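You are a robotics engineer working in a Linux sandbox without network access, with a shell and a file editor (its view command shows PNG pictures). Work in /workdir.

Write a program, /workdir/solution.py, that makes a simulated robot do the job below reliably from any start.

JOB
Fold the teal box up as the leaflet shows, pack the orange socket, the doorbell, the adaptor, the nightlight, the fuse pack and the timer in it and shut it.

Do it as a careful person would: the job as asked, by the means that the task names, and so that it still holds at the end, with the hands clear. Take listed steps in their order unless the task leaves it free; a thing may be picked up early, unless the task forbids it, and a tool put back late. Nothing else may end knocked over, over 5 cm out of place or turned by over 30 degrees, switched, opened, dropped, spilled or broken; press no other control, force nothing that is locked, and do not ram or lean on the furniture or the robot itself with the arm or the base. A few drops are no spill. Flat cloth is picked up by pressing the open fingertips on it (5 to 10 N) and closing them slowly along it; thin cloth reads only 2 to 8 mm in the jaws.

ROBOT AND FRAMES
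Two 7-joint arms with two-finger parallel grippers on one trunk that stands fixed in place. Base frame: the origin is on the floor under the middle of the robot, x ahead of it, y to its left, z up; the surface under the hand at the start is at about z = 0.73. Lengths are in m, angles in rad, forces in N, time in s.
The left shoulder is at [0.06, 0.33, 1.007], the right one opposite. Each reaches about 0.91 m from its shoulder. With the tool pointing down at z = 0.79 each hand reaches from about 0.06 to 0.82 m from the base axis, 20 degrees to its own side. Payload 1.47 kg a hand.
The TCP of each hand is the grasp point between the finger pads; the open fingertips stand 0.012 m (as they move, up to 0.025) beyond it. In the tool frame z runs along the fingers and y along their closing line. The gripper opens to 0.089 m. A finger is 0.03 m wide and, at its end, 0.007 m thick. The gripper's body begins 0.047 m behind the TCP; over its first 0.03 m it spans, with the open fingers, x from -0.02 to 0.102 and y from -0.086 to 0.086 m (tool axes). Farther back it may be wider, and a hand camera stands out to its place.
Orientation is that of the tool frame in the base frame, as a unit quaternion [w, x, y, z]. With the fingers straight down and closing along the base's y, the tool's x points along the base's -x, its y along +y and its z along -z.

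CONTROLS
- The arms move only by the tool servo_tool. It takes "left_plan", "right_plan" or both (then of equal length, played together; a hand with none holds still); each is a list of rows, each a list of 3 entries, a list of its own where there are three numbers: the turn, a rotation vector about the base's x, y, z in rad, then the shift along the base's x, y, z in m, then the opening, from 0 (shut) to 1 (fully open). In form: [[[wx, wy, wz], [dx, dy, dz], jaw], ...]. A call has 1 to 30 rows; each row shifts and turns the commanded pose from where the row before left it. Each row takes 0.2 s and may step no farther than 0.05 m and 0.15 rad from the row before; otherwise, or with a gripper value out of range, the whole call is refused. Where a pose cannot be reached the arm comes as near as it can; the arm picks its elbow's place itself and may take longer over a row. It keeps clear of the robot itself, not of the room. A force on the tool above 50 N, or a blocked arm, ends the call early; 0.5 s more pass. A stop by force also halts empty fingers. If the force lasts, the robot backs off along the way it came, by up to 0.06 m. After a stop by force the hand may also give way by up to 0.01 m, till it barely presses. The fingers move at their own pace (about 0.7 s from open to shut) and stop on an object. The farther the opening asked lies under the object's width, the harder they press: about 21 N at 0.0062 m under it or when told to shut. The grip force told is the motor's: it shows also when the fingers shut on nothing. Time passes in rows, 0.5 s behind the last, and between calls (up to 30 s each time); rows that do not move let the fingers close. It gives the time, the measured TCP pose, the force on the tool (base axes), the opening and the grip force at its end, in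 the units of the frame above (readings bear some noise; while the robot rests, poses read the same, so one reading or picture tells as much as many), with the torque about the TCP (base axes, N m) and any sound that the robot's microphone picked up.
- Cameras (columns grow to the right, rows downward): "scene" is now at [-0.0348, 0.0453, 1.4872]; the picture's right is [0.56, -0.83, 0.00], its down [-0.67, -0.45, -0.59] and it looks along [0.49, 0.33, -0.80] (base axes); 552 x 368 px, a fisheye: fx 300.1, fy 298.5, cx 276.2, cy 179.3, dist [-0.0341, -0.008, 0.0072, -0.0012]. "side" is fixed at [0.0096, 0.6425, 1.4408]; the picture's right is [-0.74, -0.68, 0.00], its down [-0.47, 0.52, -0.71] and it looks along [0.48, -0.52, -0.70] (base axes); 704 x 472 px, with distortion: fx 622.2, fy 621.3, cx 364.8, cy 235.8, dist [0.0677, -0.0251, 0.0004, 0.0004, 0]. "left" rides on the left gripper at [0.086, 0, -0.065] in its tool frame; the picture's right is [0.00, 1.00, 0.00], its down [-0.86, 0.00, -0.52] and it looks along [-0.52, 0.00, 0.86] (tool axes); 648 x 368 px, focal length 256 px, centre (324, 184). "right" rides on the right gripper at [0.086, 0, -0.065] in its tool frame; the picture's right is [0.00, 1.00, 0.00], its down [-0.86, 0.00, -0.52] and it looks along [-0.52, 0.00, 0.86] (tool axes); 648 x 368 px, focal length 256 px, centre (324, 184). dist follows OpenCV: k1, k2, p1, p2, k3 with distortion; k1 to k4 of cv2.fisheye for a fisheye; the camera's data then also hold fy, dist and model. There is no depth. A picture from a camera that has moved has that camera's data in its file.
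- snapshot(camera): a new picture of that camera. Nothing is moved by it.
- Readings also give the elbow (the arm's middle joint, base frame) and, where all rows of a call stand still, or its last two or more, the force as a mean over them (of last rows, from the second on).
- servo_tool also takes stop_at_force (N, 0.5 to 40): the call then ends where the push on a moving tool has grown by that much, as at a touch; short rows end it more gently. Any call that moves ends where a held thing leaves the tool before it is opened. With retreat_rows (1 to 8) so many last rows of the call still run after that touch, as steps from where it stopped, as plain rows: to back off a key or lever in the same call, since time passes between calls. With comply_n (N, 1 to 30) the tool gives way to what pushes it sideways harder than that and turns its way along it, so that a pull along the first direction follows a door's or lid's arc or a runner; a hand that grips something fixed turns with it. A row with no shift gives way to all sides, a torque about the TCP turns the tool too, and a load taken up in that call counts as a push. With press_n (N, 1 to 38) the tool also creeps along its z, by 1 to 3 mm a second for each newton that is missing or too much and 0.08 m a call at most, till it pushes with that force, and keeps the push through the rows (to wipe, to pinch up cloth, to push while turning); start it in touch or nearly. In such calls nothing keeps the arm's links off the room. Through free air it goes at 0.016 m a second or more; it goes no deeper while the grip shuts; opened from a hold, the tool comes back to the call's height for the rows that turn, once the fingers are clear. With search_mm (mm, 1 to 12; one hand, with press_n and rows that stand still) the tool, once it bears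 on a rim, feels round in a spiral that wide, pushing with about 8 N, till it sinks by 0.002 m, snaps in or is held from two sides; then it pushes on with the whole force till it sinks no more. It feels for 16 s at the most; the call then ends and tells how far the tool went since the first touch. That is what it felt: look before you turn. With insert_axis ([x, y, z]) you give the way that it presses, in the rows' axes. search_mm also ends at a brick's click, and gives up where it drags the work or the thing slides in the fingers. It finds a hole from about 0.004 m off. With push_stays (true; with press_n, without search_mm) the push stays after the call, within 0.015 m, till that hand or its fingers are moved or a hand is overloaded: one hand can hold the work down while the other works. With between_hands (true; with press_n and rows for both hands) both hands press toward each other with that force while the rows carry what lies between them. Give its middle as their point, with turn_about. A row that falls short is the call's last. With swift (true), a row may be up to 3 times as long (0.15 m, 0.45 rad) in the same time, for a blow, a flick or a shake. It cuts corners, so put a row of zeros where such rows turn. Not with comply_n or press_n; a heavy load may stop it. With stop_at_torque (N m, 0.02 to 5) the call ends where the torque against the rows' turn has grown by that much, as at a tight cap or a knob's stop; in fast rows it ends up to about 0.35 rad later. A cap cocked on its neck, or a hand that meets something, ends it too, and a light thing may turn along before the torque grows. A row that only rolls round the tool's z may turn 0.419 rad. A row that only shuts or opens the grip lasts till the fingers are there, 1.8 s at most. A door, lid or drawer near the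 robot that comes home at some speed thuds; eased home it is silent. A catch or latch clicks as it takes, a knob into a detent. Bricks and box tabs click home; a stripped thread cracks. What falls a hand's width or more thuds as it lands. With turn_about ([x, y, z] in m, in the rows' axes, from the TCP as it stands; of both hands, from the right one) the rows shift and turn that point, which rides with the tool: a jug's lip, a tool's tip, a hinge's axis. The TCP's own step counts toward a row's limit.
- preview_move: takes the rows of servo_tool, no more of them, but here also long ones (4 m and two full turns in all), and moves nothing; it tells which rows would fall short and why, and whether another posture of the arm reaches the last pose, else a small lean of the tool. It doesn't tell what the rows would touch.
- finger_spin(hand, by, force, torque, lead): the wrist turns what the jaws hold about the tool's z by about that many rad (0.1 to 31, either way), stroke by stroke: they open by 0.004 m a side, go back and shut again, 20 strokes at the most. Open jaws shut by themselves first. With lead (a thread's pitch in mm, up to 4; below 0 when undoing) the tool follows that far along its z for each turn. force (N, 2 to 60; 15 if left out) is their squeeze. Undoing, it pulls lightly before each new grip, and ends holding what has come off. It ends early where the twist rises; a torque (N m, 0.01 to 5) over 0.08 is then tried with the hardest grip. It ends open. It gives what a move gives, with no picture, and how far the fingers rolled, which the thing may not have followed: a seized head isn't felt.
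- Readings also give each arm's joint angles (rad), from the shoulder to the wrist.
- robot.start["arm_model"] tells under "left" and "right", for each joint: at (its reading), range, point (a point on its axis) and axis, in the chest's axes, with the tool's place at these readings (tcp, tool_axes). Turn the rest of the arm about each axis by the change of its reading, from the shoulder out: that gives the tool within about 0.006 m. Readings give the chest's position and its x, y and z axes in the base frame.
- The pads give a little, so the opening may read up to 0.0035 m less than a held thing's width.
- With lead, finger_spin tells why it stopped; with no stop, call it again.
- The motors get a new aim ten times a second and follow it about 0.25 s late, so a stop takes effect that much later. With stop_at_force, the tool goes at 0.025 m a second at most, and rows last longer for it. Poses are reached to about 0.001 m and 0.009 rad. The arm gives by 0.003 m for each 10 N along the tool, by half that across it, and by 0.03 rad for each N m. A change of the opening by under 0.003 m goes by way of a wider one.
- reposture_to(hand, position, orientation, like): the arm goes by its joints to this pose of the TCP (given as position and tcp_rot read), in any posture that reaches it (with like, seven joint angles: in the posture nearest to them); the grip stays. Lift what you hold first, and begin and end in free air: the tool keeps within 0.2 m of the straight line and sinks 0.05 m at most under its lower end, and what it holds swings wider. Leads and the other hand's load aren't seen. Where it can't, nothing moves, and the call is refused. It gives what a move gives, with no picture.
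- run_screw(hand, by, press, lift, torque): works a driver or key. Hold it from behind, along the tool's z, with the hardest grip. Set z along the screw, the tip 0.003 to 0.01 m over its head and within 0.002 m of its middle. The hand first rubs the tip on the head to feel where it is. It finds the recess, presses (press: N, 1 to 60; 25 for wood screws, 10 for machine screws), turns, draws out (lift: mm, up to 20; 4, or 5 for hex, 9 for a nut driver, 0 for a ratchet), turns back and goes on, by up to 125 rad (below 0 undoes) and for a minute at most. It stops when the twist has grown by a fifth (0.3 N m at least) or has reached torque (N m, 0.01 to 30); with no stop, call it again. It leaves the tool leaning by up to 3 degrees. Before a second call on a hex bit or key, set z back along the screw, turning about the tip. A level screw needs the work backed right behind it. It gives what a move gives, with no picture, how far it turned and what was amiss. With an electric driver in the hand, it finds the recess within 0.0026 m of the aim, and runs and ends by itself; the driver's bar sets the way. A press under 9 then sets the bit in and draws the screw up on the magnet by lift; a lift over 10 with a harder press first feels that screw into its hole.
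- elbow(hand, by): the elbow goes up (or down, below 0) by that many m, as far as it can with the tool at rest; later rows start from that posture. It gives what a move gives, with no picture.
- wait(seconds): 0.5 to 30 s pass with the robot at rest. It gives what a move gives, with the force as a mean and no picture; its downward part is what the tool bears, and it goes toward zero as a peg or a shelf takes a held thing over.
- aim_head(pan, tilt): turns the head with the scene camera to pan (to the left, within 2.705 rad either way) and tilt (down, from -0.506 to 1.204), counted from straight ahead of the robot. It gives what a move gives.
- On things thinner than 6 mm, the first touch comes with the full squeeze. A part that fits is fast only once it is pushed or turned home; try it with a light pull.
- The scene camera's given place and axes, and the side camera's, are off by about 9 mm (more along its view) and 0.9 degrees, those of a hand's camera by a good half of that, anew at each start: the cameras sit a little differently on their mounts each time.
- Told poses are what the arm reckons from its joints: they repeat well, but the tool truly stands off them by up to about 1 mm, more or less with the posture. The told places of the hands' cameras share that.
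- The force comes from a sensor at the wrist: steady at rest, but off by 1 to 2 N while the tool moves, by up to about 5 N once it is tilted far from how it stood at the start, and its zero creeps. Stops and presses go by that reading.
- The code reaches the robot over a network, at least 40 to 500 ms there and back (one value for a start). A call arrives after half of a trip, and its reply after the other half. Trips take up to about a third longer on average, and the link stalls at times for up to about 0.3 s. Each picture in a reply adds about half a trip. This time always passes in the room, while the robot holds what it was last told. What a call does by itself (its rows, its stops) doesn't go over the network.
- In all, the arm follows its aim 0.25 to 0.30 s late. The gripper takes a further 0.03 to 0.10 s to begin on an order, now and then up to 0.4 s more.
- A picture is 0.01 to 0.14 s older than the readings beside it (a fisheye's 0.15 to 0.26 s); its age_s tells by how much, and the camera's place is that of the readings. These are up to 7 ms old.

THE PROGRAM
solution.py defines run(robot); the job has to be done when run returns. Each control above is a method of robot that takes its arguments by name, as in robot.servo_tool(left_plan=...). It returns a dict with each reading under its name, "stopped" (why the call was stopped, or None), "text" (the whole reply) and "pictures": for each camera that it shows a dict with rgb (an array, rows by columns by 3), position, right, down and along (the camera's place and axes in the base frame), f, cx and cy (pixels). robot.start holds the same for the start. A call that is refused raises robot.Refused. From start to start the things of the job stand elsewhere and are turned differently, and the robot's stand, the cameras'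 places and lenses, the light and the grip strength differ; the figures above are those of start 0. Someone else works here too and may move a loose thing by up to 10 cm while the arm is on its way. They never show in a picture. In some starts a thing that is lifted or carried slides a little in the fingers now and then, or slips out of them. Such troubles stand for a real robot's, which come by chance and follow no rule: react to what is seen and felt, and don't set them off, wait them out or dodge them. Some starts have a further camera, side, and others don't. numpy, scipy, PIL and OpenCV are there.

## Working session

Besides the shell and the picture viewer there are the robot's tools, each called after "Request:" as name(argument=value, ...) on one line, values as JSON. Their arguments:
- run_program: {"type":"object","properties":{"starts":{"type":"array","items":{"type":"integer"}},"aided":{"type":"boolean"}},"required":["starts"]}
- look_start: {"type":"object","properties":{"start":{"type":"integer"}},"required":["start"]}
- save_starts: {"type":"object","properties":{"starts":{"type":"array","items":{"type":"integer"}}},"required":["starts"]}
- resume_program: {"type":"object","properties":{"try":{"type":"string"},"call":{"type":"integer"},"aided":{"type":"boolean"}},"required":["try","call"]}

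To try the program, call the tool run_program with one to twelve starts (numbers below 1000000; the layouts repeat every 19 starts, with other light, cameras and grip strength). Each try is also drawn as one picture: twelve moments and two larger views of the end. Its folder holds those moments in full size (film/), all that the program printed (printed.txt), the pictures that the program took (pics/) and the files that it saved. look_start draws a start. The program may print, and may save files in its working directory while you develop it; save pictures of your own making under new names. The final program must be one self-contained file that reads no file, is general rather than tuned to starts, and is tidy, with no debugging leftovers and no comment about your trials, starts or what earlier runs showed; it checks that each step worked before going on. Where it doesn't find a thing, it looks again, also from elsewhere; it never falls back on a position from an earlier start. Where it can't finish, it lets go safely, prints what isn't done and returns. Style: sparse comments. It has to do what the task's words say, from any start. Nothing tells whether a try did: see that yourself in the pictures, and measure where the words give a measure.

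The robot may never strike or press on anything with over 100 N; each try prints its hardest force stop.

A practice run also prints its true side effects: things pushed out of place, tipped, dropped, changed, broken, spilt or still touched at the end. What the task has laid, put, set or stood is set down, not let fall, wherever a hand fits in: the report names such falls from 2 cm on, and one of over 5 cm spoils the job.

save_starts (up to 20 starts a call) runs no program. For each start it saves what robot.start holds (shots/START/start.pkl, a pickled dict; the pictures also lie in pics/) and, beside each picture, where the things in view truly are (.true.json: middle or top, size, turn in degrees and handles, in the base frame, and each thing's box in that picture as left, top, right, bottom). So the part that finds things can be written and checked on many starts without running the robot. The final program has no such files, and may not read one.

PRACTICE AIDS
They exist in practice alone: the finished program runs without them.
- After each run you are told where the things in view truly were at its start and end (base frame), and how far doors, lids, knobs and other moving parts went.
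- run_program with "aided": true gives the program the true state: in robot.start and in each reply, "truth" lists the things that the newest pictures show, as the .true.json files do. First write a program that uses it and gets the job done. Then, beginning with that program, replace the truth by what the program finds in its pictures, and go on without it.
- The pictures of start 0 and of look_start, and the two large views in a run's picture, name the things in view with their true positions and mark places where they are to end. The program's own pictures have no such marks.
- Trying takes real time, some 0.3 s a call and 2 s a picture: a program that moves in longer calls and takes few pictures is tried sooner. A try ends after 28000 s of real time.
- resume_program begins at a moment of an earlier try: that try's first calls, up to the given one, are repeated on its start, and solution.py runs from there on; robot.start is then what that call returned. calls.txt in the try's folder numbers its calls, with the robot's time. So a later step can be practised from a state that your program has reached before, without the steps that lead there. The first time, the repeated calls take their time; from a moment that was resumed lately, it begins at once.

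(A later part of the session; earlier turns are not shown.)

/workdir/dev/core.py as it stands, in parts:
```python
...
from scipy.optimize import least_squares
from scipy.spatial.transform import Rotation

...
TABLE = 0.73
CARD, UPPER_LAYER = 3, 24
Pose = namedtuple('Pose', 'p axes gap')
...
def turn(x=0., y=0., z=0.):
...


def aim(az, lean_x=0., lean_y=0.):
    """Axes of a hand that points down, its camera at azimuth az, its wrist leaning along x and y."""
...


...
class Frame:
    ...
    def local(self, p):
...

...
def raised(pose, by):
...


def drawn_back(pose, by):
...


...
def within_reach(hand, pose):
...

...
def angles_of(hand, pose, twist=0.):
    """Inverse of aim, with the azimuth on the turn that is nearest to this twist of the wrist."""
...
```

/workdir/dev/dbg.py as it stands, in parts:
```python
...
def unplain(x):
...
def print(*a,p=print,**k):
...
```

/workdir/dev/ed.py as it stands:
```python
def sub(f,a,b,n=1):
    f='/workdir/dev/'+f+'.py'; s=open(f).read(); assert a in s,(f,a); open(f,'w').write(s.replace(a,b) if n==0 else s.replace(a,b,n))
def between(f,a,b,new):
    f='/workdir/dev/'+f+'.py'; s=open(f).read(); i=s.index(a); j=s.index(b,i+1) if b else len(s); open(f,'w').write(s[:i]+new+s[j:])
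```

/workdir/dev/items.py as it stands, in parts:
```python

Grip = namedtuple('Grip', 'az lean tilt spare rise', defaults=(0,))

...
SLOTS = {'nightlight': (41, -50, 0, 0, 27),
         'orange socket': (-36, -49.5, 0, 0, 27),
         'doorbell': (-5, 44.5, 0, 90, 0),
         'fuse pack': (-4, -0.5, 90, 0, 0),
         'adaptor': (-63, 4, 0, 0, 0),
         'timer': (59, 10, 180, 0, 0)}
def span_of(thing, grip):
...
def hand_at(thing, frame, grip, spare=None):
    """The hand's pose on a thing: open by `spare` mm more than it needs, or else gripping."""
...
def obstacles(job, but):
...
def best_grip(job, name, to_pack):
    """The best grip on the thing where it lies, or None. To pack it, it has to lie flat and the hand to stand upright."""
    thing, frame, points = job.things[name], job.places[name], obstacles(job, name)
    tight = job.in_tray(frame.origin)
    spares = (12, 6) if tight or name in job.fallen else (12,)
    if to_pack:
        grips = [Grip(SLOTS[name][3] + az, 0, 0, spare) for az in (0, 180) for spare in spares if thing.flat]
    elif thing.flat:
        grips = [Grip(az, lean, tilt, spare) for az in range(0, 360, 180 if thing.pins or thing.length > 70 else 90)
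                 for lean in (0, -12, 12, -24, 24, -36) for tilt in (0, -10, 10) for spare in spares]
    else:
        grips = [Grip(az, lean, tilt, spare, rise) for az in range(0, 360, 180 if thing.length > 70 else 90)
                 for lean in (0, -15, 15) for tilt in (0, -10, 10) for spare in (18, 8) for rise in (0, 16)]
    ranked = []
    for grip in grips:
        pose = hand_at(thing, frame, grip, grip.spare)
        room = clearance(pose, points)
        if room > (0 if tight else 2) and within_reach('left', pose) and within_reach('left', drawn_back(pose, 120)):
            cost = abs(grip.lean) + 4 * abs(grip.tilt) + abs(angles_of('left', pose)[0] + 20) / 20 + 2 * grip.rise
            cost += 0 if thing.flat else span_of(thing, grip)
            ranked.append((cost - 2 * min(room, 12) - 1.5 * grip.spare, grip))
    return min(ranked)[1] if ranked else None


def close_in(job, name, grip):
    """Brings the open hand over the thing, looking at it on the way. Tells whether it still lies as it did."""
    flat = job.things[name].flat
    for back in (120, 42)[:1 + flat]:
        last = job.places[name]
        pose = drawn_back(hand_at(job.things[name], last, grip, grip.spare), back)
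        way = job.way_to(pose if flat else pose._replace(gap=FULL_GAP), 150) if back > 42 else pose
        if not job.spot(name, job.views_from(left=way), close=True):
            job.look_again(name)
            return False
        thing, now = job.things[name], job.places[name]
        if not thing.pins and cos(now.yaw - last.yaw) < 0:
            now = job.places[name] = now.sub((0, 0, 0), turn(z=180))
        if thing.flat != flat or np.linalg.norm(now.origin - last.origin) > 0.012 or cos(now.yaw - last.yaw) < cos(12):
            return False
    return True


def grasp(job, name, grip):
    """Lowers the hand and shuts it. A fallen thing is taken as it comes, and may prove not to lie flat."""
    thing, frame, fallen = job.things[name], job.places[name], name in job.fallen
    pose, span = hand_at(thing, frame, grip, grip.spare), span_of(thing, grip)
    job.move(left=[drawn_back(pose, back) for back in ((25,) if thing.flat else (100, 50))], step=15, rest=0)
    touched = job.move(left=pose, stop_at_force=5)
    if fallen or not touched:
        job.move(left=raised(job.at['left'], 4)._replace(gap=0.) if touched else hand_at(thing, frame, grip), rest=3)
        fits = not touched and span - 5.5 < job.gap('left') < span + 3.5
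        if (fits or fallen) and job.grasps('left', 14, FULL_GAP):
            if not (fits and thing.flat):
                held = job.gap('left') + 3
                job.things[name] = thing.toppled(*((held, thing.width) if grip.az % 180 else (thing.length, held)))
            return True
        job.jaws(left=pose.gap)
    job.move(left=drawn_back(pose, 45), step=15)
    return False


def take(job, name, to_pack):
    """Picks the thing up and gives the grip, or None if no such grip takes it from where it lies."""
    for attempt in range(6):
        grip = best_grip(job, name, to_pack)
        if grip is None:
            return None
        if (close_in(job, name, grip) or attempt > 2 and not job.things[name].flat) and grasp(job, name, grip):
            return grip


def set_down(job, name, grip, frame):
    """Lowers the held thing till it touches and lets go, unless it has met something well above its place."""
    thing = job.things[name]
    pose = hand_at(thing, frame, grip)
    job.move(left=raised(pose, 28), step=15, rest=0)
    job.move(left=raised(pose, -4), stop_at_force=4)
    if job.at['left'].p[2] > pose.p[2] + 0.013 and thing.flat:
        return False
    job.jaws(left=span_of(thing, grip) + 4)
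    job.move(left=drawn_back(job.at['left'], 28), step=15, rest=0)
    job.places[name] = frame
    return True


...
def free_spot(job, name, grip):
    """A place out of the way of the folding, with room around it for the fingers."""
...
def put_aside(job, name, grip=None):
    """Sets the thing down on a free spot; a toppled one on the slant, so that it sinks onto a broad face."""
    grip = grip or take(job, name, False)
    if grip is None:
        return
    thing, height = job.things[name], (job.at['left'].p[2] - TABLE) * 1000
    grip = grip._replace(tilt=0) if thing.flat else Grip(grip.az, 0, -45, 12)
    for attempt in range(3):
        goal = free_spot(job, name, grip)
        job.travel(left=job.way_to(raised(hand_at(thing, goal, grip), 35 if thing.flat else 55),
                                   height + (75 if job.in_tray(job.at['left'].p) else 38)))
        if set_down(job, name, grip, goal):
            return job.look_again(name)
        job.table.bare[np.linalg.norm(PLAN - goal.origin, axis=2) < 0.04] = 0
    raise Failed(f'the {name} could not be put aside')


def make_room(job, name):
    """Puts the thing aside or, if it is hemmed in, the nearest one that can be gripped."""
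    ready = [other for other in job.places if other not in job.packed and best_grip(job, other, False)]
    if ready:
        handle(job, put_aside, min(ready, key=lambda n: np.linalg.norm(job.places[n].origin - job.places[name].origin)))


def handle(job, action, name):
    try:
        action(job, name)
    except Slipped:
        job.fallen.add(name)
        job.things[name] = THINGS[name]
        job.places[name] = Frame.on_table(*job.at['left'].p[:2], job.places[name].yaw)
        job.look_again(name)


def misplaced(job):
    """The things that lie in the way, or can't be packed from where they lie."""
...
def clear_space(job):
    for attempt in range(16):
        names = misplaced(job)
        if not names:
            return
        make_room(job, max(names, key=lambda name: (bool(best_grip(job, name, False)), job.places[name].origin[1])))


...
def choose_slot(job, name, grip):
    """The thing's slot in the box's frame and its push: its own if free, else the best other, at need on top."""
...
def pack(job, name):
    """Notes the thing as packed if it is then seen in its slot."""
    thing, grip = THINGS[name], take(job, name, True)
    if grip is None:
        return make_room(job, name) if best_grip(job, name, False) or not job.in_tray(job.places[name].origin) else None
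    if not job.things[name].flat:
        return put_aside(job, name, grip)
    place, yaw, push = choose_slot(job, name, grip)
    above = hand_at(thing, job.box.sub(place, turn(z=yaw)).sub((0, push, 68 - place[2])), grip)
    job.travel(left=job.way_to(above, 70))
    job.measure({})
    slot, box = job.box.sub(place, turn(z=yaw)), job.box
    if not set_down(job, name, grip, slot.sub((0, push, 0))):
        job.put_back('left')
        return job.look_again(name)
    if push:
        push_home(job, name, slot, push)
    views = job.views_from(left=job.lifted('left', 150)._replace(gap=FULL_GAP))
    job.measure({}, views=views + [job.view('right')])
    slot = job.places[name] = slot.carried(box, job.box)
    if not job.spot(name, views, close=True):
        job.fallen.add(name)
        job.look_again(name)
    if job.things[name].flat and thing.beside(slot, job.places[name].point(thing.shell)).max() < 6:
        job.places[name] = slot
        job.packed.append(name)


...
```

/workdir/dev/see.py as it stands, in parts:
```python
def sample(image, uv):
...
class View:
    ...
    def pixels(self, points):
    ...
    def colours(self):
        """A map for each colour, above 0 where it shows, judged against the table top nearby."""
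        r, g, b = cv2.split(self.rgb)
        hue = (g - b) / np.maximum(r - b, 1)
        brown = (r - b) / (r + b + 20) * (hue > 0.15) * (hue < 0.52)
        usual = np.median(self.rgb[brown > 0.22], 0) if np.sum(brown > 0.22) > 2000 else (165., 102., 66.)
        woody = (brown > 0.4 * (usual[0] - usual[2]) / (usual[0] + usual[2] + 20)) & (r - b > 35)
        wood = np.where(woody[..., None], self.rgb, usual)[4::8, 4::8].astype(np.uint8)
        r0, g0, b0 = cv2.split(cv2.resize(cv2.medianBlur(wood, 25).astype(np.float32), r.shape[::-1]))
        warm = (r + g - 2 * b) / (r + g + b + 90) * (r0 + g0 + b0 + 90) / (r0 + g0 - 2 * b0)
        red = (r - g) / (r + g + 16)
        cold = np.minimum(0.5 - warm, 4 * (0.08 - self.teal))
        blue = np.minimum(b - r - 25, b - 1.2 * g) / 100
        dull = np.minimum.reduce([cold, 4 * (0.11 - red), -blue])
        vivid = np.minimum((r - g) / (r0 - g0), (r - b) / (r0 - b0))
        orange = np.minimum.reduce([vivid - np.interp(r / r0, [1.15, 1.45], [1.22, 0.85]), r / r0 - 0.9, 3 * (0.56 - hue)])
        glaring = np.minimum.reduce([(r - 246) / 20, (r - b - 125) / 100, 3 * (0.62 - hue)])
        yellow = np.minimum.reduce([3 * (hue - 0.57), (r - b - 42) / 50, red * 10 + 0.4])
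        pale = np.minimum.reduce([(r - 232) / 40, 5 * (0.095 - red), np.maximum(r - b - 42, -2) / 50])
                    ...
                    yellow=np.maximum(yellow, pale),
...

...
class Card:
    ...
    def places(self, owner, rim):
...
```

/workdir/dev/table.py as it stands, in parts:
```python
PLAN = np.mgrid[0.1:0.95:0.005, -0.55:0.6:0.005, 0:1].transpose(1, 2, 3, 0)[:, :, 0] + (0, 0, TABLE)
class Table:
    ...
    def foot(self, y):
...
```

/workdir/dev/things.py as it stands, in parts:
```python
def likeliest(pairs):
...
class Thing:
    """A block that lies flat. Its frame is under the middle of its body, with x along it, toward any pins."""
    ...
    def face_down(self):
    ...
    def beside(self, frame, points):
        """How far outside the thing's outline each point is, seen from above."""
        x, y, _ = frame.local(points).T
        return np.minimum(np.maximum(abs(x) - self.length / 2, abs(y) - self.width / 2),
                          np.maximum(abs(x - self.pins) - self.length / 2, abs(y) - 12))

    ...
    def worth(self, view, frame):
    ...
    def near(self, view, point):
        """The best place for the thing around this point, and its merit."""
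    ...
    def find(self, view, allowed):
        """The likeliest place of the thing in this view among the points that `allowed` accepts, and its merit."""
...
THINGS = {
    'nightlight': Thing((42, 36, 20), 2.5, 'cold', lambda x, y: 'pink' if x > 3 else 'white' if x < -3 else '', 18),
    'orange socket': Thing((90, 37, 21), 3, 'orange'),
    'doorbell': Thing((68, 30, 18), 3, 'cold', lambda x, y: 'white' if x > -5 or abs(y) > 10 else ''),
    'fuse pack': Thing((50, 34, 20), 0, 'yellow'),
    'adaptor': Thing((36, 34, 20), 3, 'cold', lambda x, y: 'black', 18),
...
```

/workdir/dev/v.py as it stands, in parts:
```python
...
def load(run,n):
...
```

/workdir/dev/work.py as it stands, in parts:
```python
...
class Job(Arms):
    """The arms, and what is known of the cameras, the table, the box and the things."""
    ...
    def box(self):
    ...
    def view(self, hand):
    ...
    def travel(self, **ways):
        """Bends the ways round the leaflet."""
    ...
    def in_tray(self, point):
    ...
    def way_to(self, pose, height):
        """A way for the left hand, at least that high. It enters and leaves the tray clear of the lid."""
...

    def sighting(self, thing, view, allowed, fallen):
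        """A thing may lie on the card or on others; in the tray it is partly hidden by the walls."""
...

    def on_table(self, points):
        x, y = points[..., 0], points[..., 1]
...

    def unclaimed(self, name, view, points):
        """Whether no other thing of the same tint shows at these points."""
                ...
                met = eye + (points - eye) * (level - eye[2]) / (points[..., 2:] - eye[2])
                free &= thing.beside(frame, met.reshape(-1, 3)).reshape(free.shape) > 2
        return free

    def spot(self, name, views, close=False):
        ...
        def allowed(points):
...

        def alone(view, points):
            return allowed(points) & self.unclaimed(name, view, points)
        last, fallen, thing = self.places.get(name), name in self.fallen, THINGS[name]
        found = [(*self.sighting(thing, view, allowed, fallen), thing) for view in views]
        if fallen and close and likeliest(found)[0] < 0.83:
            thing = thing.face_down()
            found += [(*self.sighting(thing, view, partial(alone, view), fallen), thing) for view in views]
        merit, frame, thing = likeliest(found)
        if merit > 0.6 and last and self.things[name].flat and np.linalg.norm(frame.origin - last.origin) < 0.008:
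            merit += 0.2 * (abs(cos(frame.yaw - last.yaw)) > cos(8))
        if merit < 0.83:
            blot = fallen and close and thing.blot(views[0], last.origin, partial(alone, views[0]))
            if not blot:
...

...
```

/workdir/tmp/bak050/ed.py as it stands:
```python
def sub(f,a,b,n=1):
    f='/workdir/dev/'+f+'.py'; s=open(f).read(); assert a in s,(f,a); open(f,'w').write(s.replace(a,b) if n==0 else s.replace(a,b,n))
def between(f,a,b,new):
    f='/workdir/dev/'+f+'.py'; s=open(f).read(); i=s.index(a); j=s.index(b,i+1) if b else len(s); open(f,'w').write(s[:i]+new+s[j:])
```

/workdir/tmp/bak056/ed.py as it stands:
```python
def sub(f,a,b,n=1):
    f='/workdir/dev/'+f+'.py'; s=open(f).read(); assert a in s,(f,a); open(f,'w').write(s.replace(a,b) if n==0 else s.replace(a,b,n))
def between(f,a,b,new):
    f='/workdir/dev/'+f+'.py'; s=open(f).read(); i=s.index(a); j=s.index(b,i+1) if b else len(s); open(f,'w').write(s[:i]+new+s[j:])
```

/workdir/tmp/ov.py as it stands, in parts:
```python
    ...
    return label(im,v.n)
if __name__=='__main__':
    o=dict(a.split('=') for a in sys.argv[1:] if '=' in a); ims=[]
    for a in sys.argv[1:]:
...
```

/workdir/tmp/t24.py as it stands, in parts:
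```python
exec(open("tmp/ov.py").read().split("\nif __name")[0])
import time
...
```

View /workdir/tmp/a.png

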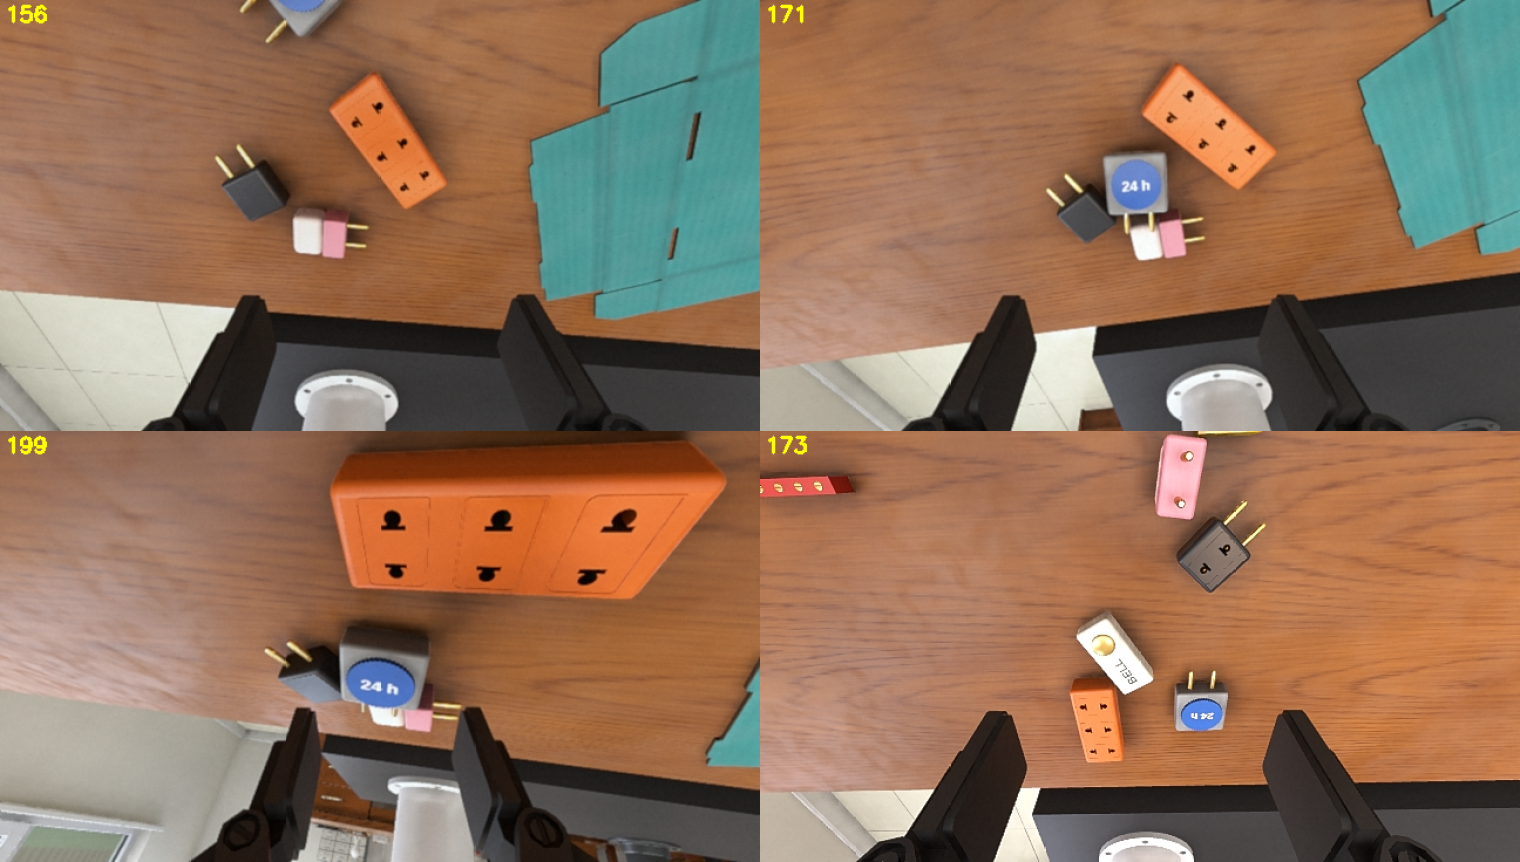

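```bash
cd /workdir; python3 - <<'EOF'
exec(open('dev/ed.py').read())
between('work',"    def sighting(","    def on_table(",'''    def room_around(self, name, points):
        """How far each point is from the nearest of the other things, seen from above."""
        return np.min([self.things[other].beside(frame, points) for other, frame in self.places.items() if other != name], 0)

    def sighting(self, name, thing, view, allowed):
        """A thing may lie on the card or on others; in the tray it is partly hidden by the walls."""
        merit, frame = thing.find(view, allowed)
        inside = frame and self.in_tray(frame.origin)
        if not (inside or frame and name in self.fallen):
            return merit, frame
        back, found = view.eye.origin - frame.point((0, 0, thing.height)), [(0., None)]
        for level in (CARD * inside, UPPER_LAYER):
            merit, place = thing.near(view, frame.origin + back / back[2] * level / 1000)
            if place:
                borne = self.room_around(name, place.origin) < 5
                found.append((merit + 0.15 * inside - 0.15 * (borne != (level > CARD)), place))
        return likeliest(found)

''')
sub('work',"""        found = [(*self.sighting(thing, view, allowed, fallen), thing) for view in views]
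        if fallen and close and likeliest(found)[0] < 0.83:
            thing = thing.face_down()
            found += [(*self.sighting(thing, view, partial(alone, view), fallen), thing) for view in views]
        merit, frame, thing = likeliest(found)
""","""        merit, frame = likeliest(self.sighting(name, thing, view, allowed) for view in views)
        if fallen and close and merit < 0.83:
            plain = self.sighting(name, thing.face_down(), views[0], alone)
            if plain[0] > merit and alone(plain[1].point([(0, 0, thing.height)])).all():
                thing, (merit, frame) = thing.face_down(), plain
""")
sub('work',"""        def alone(view, points):
            return allowed(points) & self.unclaimed(name, view, points)""","""        def alone(points):
            return allowed(points) & self.unclaimed(name, views[0], points)""")
sub('work',"last.origin, partial(alone, views[0]))","last.origin, alone)")
sub('items',"Grip = namedtuple('Grip', 'az lean tilt spare rise', defaults=(0,))","Grip = namedtuple('Grip', 'az lean tilt spare rise room', defaults=(0, 0))")
sub('items',"""        if room > (0 if tight else 2) and within_reach('left', pose) and within_reach('left', drawn_back(pose, 120)):
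            cost = abs(grip.lean) + 4 * abs(grip.tilt) + abs(angles_of('left', pose)[0] + 20) / 20 + 2 * grip.rise
            cost += 0 if thing.flat else span_of(thing, grip)
            ranked.append((cost - 2 * min(room, 12) - 1.5 * grip.spare, grip))
""","""        if room > least and within_reach('left', pose) and within_reach('left', drawn_back(pose, 120)):
            cost = abs(grip.lean) + 4 * abs(grip.tilt) + abs(angles_of('left', pose)[0] + 20) / 20 + 2 * grip.rise
            cost += (0 if thing.flat else span_of(thing, grip)) + 40 * max(0, 2 - room)
            ranked.append((cost - 2 * min(room, 12) - 1.5 * grip.spare, grip._replace(room=room)))
""")
sub('items',"""    spares = (12, 6) if""","""    least = 0 if tight else 2 if to_pack else -9
    spares = (12, 6) if""")
sub('items',"def close_in(job, name, grip):","def close_in(job, name, grip, looks):")
sub('items',"for back in (120, 42)[:1 + flat]:","for back in (120, 42)[:looks if flat else 1]:")
sub('items',"""        if (close_in(job, name, grip) or attempt > 2 and not job.things[name].flat) and grasp(job, name, grip):
""","""        steady = close_in(job, name, grip, 1 if attempt in (3, 5) else 2)
        if (steady or attempt > 2 and not job.things[name].flat) and grasp(job, name, grip):
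""")
sub('items',"((25,) if thing.flat else (100, 50))], step=15","((40, 25) if thing.flat else (100, 50))], step=15")
between('items',"def make_room(","def handle(",'''def make_room(job, name):
    """Puts the thing aside or, if it is hemmed in, a neighbour that is easier to grip."""
    ranked = []
    for other, frame in job.places.items():
        apart = np.linalg.norm(frame.origin - job.places[name].origin)
        grip = other not in job.packed and apart < 0.085 and best_grip(job, other, False)
        if grip:
            ranked.append((min(grip.room, 2) - 10 * apart, other))
    if ranked:
        handle(job, put_aside, max(ranked)[1])


''')
sub('items',"""    for attempt in range(16):
        names = misplaced(job)
        if not names:
            return
        make_room(job, max(names, key=lambda name: (bool(best_grip(job, name, False)), job.places[name].origin[1])))
""","""    def ease(name):
        grip = best_grip(job, name, False)
        return min(grip.room, 2) if grip else -99, job.places[name].origin[1]
    for attempt in range(10):
        names = misplaced(job)
        if not names:
            return
        make_room(job, max(names, key=ease))
""")
sub('items',"def set_down(",'''def carry(job, name, pose, height):
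    """Takes the held thing there over the bare table, round the other things where it can."""
    way = job.way_to(pose, height)
    leg = -1 if job.in_tray(way[0].p) else 1
    start, end = way[leg - 1], way[leg]
    x, y = PLAN[::4, ::4, 0], PLAN[::4, ::4, 1]
    inner = (x > max(0.3, job.table.edge + 0.05)) & (x < job.table.foot(y) - 0.09) & (y < 0.47)
    turns = np.vstack([(start.p + end.p) / 2, PLAN[::4, ::4][inner & (y > min(start.p[1], end.p[1]) - 0.03)]])
    turns[:, 2] = turns[0, 2]
    cost = 0
    for point in (start.p, end.p):
        room = job.room_around(name, np.linspace(point, turns, 16).reshape(-1, 3)).reshape(16, -1)
        risk = np.clip((job.things[name].length / 2 + 20 - room) / 25, 0, 1).mean(0)
        cost = cost + np.linalg.norm(turns - point, axis=1) * (1 + 6 * risk)
    middle = Pose(turns[cost.argmin()], aim(*(angles_of('left', start) + angles_of('left', end)) / 2), 0.)
    if cost.argmin() and within_reach('left', middle) and not job.in_tray(end.p):
        way.insert(leg, middle)
    job.travel(left=way)


def set_down(''')
sub('items',"""        job.travel(left=job.way_to(raised(hand_at(thing, goal, grip), 35 if thing.flat else 55),
                                   height + (75 if job.in_tray(job.at['left'].p) else 38)))
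""","""        carry(job, name, raised(hand_at(thing, goal, grip), 35 if thing.flat else 55),
              height + (75 if job.in_tray(job.at['left'].p) else 38))
""")
sub('items',"    job.travel(left=job.way_to(above, 70))\n","    carry(job, name, above, 70 + (job.places[name].origin[2] - TABLE) * 1000)\n")
EOF
sed -n '/def way_to/,/def room_around/p' dev/work.py; python3 dev/v.py 057_start3:210 c=1 w=700
```

```text
    def way_to(self, pose, height):
        """A way for the left hand, at least that high. It enters and leaves the tray clear of the lid."""
        def gate(like, level):
            return like._replace(p=np.append(self.box.point((250, 20, 0))[:2], level.p[2]))
        inside = self.in_tray(self.at['left'].p)
        start = self.lifted('left', max(height, 100 * inside))
        if inside == self.in_tray(pose.p):
            return [start, pose]
        return [start, gate(start, start), pose] if inside else [start, gate(pose, start), gate(pose, pose), pose]

    def room_around(self, name, points):
```

View /workdir/tmp/a.png

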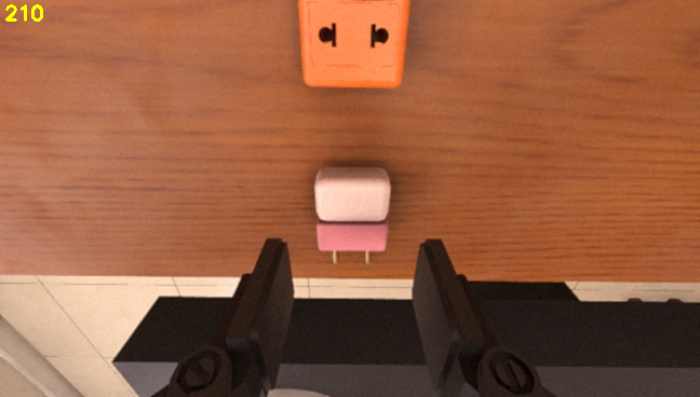

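```bash
cd /workdir; cat > tmp/t25.py <<'EOF'
exec(open("tmp/ov.py").read().split("\nif __name")[0])
for n in (208,210):
    v=load('057_start3',n); th=THINGS['nightlight']; f=unplain(v.d['places'])['nightlight']
    m,g=th.near(v,f.origin); print(n,m,g and (g.origin*1000,g.yaw), 'worth',th.worth(v,f), th.find(v,lambda p:np.linalg.norm(p-f.origin,axis=-1)<.15)[0])
    for c,p in th.patches.items():
        uv=v.pixels(f.point(p)); rgb=np.stack([sample(ch,uv) for ch in cv2.split(v.rgb)],-1)
        print(c,rgb.mean(0),{k:round(float(sample(v.colours[k],uv).mean()),2) for k in ('cold','pink','white','grey','wood')})
    uv=v.pixels(f.point([(0,50,0),(0,-50,0)])); print(np.stack([sample(ch,uv) for ch in cv2.split(v.rgb)],-1))
EOF
python3 tmp/t25.py; cat tmp/t8.py
```

```text
208 0.984502592086792 (array([310.6, 274.7, 730. ]), np.float64(-179.44630052364425)) worth 0.9929507 0.9894833993911742
pink [253.5 166.1 165.9] {'cold': 0.14, 'pink': 0.14, 'white': -0.36, 'grey': -0.36, 'wood': -0.04}
white [254.3 220.9 201.8] {'cold': 0.24, 'pink': -0.3, 'white': 0.17, 'grey': 0.17, 'wood': -0.14}
[[171.9  97.2  57.1]
 [173.6  97.8  59.3]]
210 0.6588551688194275 (array([309.9, 274.8, 730. ]), np.float64(179.9233855754295)) worth 0.5550251 0.0
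pink [232.7 129.2 130. ] {'cold': 0.02, 'pink': 0.02, 'white': -0.66, 'grey': -0.66, 'wood': 0.05}
white [250.7 205.2 184.7] {'cold': 0.17, 'pink': -0.19, 'white': 0.05, 'grey': 0.05, 'wood': -0.07}
[[159.6  87.6  48.7]
 [162.9  91.   57.6]]
exec(open('dev/v.py').read().split("if __name__")[0])
from multiprocessing import Pool
def one(job):
    kind,s,h=job; out=[]
    if kind=='s':
        st=pickle.load(open(f'shots/{s}/start.pkl','rb')); v=View(h,st['pictures'][h],np.zeros(6))
        T={t['name']:t for f in glob.glob(f'shots/{s}/pics/*.true.json') for t in json.load(open(f))['things']}
    else:
        v=load(s,h); T=v.truth
    for name,th in THINGS.items():
        if name not in T: continue
        g=true_item(T[name],th)
        if T[name]['centre'][2]>.75: continue
        ring=g.point(np.vstack([th.shell,th.contour(g.local(v.eye.origin),7)])); uv=v.pixels(ring)
        dist=np.linalg.norm(g.origin-v.eye.origin)
        if (uv<6).any() or (uv>(642,362)).any() or dist>.55: continue
        hp=Frame(v.told.origin,v.told.axes)
        dark=sample(v.clear,uv).mean()
        if name!='adaptor' and dark<.97: continue
        if name=='adaptor' and uv[:,1].max()>205: continue
        m,f=th.find(v,lambda p:np.linalg.norm(p-g.origin,axis=-1)<.04)
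        m2=th.find(v,lambda p:(np.linalg.norm(p-g.origin,axis=-1)>.09)&(p[...,0]>.2)&(p[...,0]<.78)&(p[...,1]<.5)&(p[...,1]>-.15))[0] if kind=='s' else 0
        per=360 if th.pins else 180
        out.append((name,kind,s,h,m,m2,dist,*(g.local(f.origin)[:2] if f else (99,99)),(f.yaw-g.yaw+per/2)%per-per/2 if f else 99))
    return out
jobs=[('s',s,h) for s in range(39) for h in HANDS]+[('r',r,n) for r in sys.argv[1:] for n in numbers(r)[6:36]]
R=sum(Pool(2).map(one,jobs),[])
pickle.dump(R,open('tmp/R.pkl','wb'))
for name in THINGS:
    r=[x for x in R if x[0]==name]; m=np.array([x[4] for x in r])
    print(name,len(r),'pct',(100*np.percentile(m,[0,5,10,25,50])).round(),'false',round(max(x[5] for x in r),2),'low',[(str(x[2])[-7:],x[3],round(float(x[4]),2)) for x in r if x[4]<.8][:8],'badyaw',[(str(x[2])[-7:],x[3],round(float(x[4]),2),round(x[9])) for x in r if abs(x[9])>8 and x[4]>.7])
```

```bash
cd /workdir; python3 - <<'EOF'
exec(open('dev/ed.py').read())
sub('see',"""        cold = np.minimum(0.5 - warm, 4 * (0.08 - self.teal))
""","""        rosy = np.minimum.reduce([2 * (0.15 - hue), (r - g - 40) / 60, 2 * (g / (r + 1) - 0.42)])
        cold = np.maximum(np.minimum(0.5 - warm, 4 * (0.08 - self.teal)), rosy)
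""")
sub('see',"dull = np.minimum.reduce([cold, 4 * (0.11 - red), -blue])","dull = np.minimum.reduce([cold, 4 * (0.125 - red), -blue])")
EOF
python3 tmp/t25.py | grep worth; time python3 tmp/t8.py 057_start3 057_start1 057_start5 057_start7 057_start9 057_start13 057_start16 057_start17 050_start59 050_start64 050_start66 050_start70 050_start72 056_start68 | sed 's/np.float64//g' | cut -c1-420
```

```text
208 0.994999988079071 (array([310.6, 274.7, 730. ]), np.float64(-179.56309685025013)) worth 1.0 0.994999988079071
210 0.9052803754806518 (array([309.9, 274.8, 730. ]), np.float64(-179.91839566386267)) worth 0.9056902 0.9091144490242005
nightlight 141 pct [ 0. 82. 91. 95. 98.] false 0.34 low [('start13', 113, 0.0), ('start13', 115, 0.0), ('start13', 117, 0.0), ('start13', 128, 0.0), ('start13', 130, 0.0), ('start13', 132, 0.0), ('start13', 134, 0.0)] badyaw [('_start5', 137, 0.98, -180), ('_start5', 139, 0.97, 180), ('_start5', 141, 0.99, 180), ('_start5', 152, 0.99, -179), ('_start5', 165, 1.0, 180), ('_start5', 168, 0.93, 179), ('_start9', 156, 0.
orange socket 114 pct [22. 85. 89. 94. 97.] false 0.29 low [('start16', 97, 0.38), ('start59', 78, 0.22)] badyaw []
doorbell 172 pct [55. 90. 94. 97. 99.] false 0.77 low [('_start5', 92, 0.73), ('start66', 23, 0.75), ('start72', 27, 0.55), ('start68', 67, 0.78)] badyaw []
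fuse pack 215 pct [48. 80. 92. 96. 98.] false 0.48 low [('_start3', 26, 0.78), ('start16', 114, 0.73), ('start17', 123, 0.58), ('start17', 125, 0.74), ('start59', 52, 0.72), ('start70', 35, 0.49), ('start70', 38, 0.68), ('start70', 50, 0.5)] badyaw [('start17', 125, 0.74, -89)]
adaptor 101 pct [52. 74. 84. 96. 98.] false 0.61 low [('_start1', 9, 0.69), ('_start1', 9, 0.69), ('_start7', 65, 0.74), ('_start7', 67, 0.79), ('_start9', 85, 0.68), ('_start9', 100, 0.7), ('_start9', 113, 0.52), ('start17', 173, 0.74)] badyaw [('start16', 156, 0.98, -179), ('start16', 171, 0.87, -179)]
timer 170 pct [ 0. 81. 88. 94. 97.] false 0.43 low [('14', 'right', 0.8), ('_start7', 94, 0.74), ('_start7', 96, 0.61), ('start16', 49, 0.65), ('start16', 124, 0.0), ('start16', 126, 0.24), ('start16', 128, 0.32), ('start17', 28, 0.76)] badyaw [('_start7', 52, 0.92, -180), ('_start7', 91, 0.84, -83)]
real	0m41.590s
user	1m20.518s
sys	0m0.386s
```

```bash
cd /workdir; cat > tmp/t24.py <<'EOF'
exec(open("tmp/ov.py").read().split("\nif __name")[0])
import time
st=unplain(pickle.load(open('runs/056_start68/state14.pkl','rb')))
j=Job.__new__(Job); vars(j).update(st); j.things=dict(THINGS); j.fallen=set(); j.held={}
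j.travel=lambda left: print('   ',[(p.p[:2]*1000).round().tolist()+[round(p.p[2]*1000-730),round(angles_of('left',p)[0])] for p in left])
print({n:(f.origin[:2]*1000).round() for n,f in j.places.items()})
for name in SLOTS:
    g=best_grip(j,name,True); th=THINGS[name]; j.at['left']=hand_at(th,j.places[name],g); t=time.time()
    place,yaw,push=choose_slot(j,name,g); print(name,g)
    carry(j,name,hand_at(th, j.box.sub(place, turn(z=yaw)).sub((0, push, 68 - place[2])), g),70)
    j.places[name]=j.box.sub(place,turn(z=yaw)); j.packed.append(name)
name='timer'; j.packed.remove(name); g=best_grip(j,name,False); print(g); j.at['left']=hand_at(th,j.places[name],g)
carry(j,name,raised(hand_at(th,free_spot(j,name,g),g),35),108)
st=unplain(pickle.load(open('runs/056_start68/state1.pkl','rb'))); vars(j).update(st); j.packed=[]
for name in misplaced(j):
    g=best_grip(j,name,False); th=THINGS[name]; j.at['left']=hand_at(th,j.places[name],g); f=free_spot(j,name,g); print(name,g)
    carry(j,name,raised(hand_at(th,f,g),35),70); j.places[name]=f
EOF
python3 tmp/t24.py | sed 's/np.float64//g' | cut -c1-220; dev/mk drops=0.3
```

```text
{'nightlight': array([564., 275.]), 'orange socket': array([475., 350.]), 'doorbell': array([355., 276.]), 'fuse pack': array([431., 275.]), 'adaptor': array([640., 275.]), 'timer': array([715., 320.])}
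nightlight Grip(az=180, lean=0, tilt=0, spare=12, rise=0, room=(31.55427381304098))
    [[564.0, 275.0, 70, 0], [520.0, 250.0, 70, -45], [359.0, 250.0, 70, -90], [359.0, 250.0, 101, -90], [401.0, 41.0, 101, -90]]
orange socket Grip(az=180, lean=0, tilt=0, spare=12, rise=0, room=(21.35197104534391))
    [[475.0, 350.0, 70, -45], [440.0, 370.0, 70, -68], [359.0, 250.0, 70, -90], [359.0, 250.0, 101, -90], [400.0, -36.0, 101, -90]]
doorbell Grip(az=270, lean=0, tilt=0, spare=12, rise=0, room=(42.78335632420001))
    [[355.0, 276.0, 70, 0], [359.0, 250.0, 70, 0], [359.0, 250.0, 96, 0], [333.0, -5.0, 96, 0]]
fuse pack Grip(az=180, lean=0, tilt=0, spare=12, rise=0, room=(57.64313893696993))
    [[431.0, 275.0, 70, -91], [359.0, 250.0, 70, 0], [359.0, 250.0, 101, 0], [378.0, -4.0, 101, 0]]
adaptor Grip(az=180, lean=0, tilt=0, spare=12, rise=0, room=(19.829636533165058))
    [[640.0, 275.0, 70, -91], [359.0, 250.0, 70, -90], [359.0, 250.0, 101, -90], [373.0, -63.0, 101, -90]]
timer Grip(az=180, lean=0, tilt=0, spare=12, rise=0, room=(102.04420059856412))
    [[715.0, 320.0, 70, -46], [359.0, 250.0, 70, 90], [359.0, 250.0, 100, 90], [368.0, 59.0, 100, 90]]
Grip(az=0, lean=0, tilt=0, spare=12, rise=0, room=(2.159999999999961))
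    [[368.0, 59.0, 108, -90], [359.0, 250.0, 108, -90], [370.0, 275.0, 67, 0]]
nightlight Grip(az=180, lean=0, tilt=0, spare=12, rise=0, room=(50.529734274316766))
    [[561.0, 217.0, 70, -106], [565.0, 275.0, 68, 0]]
orange socket Grip(az=0, lean=0, tilt=0, spare=12, rise=0, room=(54.99999999999922))
    [[414.0, -1.0, 70, -3], [420.0, 50.0, 69, -2], [355.0, 275.0, 68, 0]]
doorbell Grip(az=270, lean=0, tilt=0, spare=12, rise=0, room=(46.99937539603936))
    [[386.0, 142.0, 70, -50], [380.0, 190.0, 66, -70], [460.0, 335.0, 63, -90]]
fuse pack Grip(az=270, lean=0, tilt=0, spare=12, rise=0, room=(21.232168841884004))
    [[462.0, 248.0, 70, -18], [540.0, 350.0, 68, -54], [565.0, 350.0, 67, -90]]
adaptor Grip(az=180, lean=0, tilt=0, spare=12, rise=0, room=(56.99999999999984))
    [[506.0, 106.0, 70, -89], [620.0, 210.0, 69, -67], [655.0, 275.0, 68, -45]]
timer Grip(az=180, lean=0, tilt=0, spare=12, rise=0, room=(64.30747090801474))
    [[641.0, 78.0, 70, -102], [700.0, 190.0, 69, -51], [715.0, 335.0, 67, 0]]
```

```bash
cd /workdir; python3 - <<'EOF'
exec(open('dev/ed.py').read())
sub('work',"self.box.point((250, 20, 0))","self.box.point((185, 20, 0))")
between('items',"def carry(","def set_down(",'''def carry(job, name, pose, height):
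    """Takes the held thing there over the bare table, round the other things where it can."""
    way = job.way_to(pose, height)
    leg = len(way) - 1 if job.in_tray(way[0].p) else 1
    start, end = way[leg - 1], way[leg]
    grid, tall = PLAN[::4, ::4].reshape(-1, 3), obstacles(job, name)
    x, y, _ = grid.T
    inner = (x > max(0.3, job.table.edge + 0.05)) & (y < 0.47) & (y > min(start.p[1], end.p[1]) - 0.03)
    turns = np.vstack([(start.p + end.p) / 2, grid[inner & job.on_table(grid)]])
    turns[:, 2] = turns[0, 2]
    tall, cost = KDTree(tall[tall[:, 2] > TABLE + 0.07, :2]), 0
    for point in (start.p, end.p):
        passed = np.linspace(point, turns, 16)
        risk = np.clip((job.things[name].length / 2 + 20 - job.room_around(name, passed)) / 25, 0, 1)
        risk += np.maximum(0.125 - tall.query(passed[..., :2])[0], 0) * 200
        cost += np.linalg.norm(turns - point, axis=1) * (1 + 6 * risk.mean(0))
    middle = Pose(turns[cost.argmin()], aim(*(angles_of('left', start) + angles_of('left', end)) / 2), 0.)
    if cost.argmin() and within_reach('left', middle) and not job.in_tray(end.p):
        way.insert(leg, middle)
    job.travel(left=way)


''')
sub('things',"        x, y, _ = frame.local(points).T\n","        x, y, _ = np.moveaxis(frame.local(points), -1, 0)\n")
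sub('work',"thing.beside(frame, met.reshape(-1, 3)).reshape(free.shape) > 2","thing.beside(frame, met) > 2")
sub('core',"from scipy.spatial.transform","from scipy.spatial import KDTree\nfrom scipy.spatial.transform")
EOF
python3 tmp/t24.py | sed 's/np.float64//g' | grep '\[\[' | cut -c1-220; dev/mk drops=0.3
```

```text
    [[564.0, 275.0, 70, 0], [380.0, 190.0, 70, -45], [358.0, 185.0, 70, -90], [358.0, 185.0, 101, -90], [401.0, 41.0, 101, -90]]
    [[475.0, 350.0, 70, -45], [380.0, 170.0, 70, -68], [358.0, 185.0, 70, -90], [358.0, 185.0, 101, -90], [400.0, -36.0, 101, -90]]
    [[355.0, 276.0, 70, 0], [358.0, 185.0, 70, 0], [358.0, 185.0, 96, 0], [333.0, -5.0, 96, 0]]
    [[431.0, 275.0, 70, -91], [358.0, 185.0, 70, 0], [358.0, 185.0, 101, 0], [378.0, -4.0, 101, 0]]
    [[640.0, 275.0, 70, -91], [460.0, 230.0, 70, -90], [358.0, 185.0, 70, -90], [358.0, 185.0, 101, -90], [373.0, -63.0, 101, -90]]
    [[715.0, 320.0, 70, -46], [460.0, 230.0, 70, 22], [358.0, 185.0, 70, 90], [358.0, 185.0, 100, 90], [368.0, 59.0, 100, 90]]
    [[368.0, 59.0, 108, -90], [358.0, 185.0, 108, -90], [370.0, 275.0, 67, 0]]
    [[561.0, 217.0, 70, -106], [565.0, 275.0, 68, 0]]
    [[414.0, -1.0, 70, -3], [420.0, 50.0, 69, -2], [355.0, 275.0, 68, 0]]
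    [[386.0, 142.0, 70, -50], [380.0, 190.0, 66, -70], [460.0, 335.0, 63, -90]]
    [[462.0, 248.0, 70, -18], [540.0, 350.0, 68, -54], [565.0, 350.0, 67, -90]]
    [[506.0, 106.0, 70, -89], [620.0, 210.0, 69, -67], [655.0, 275.0, 68, -45]]
    [[641.0, 78.0, 70, -102], [740.0, 270.0, 69, -51], [715.0, 335.0, 67, 0]]
```

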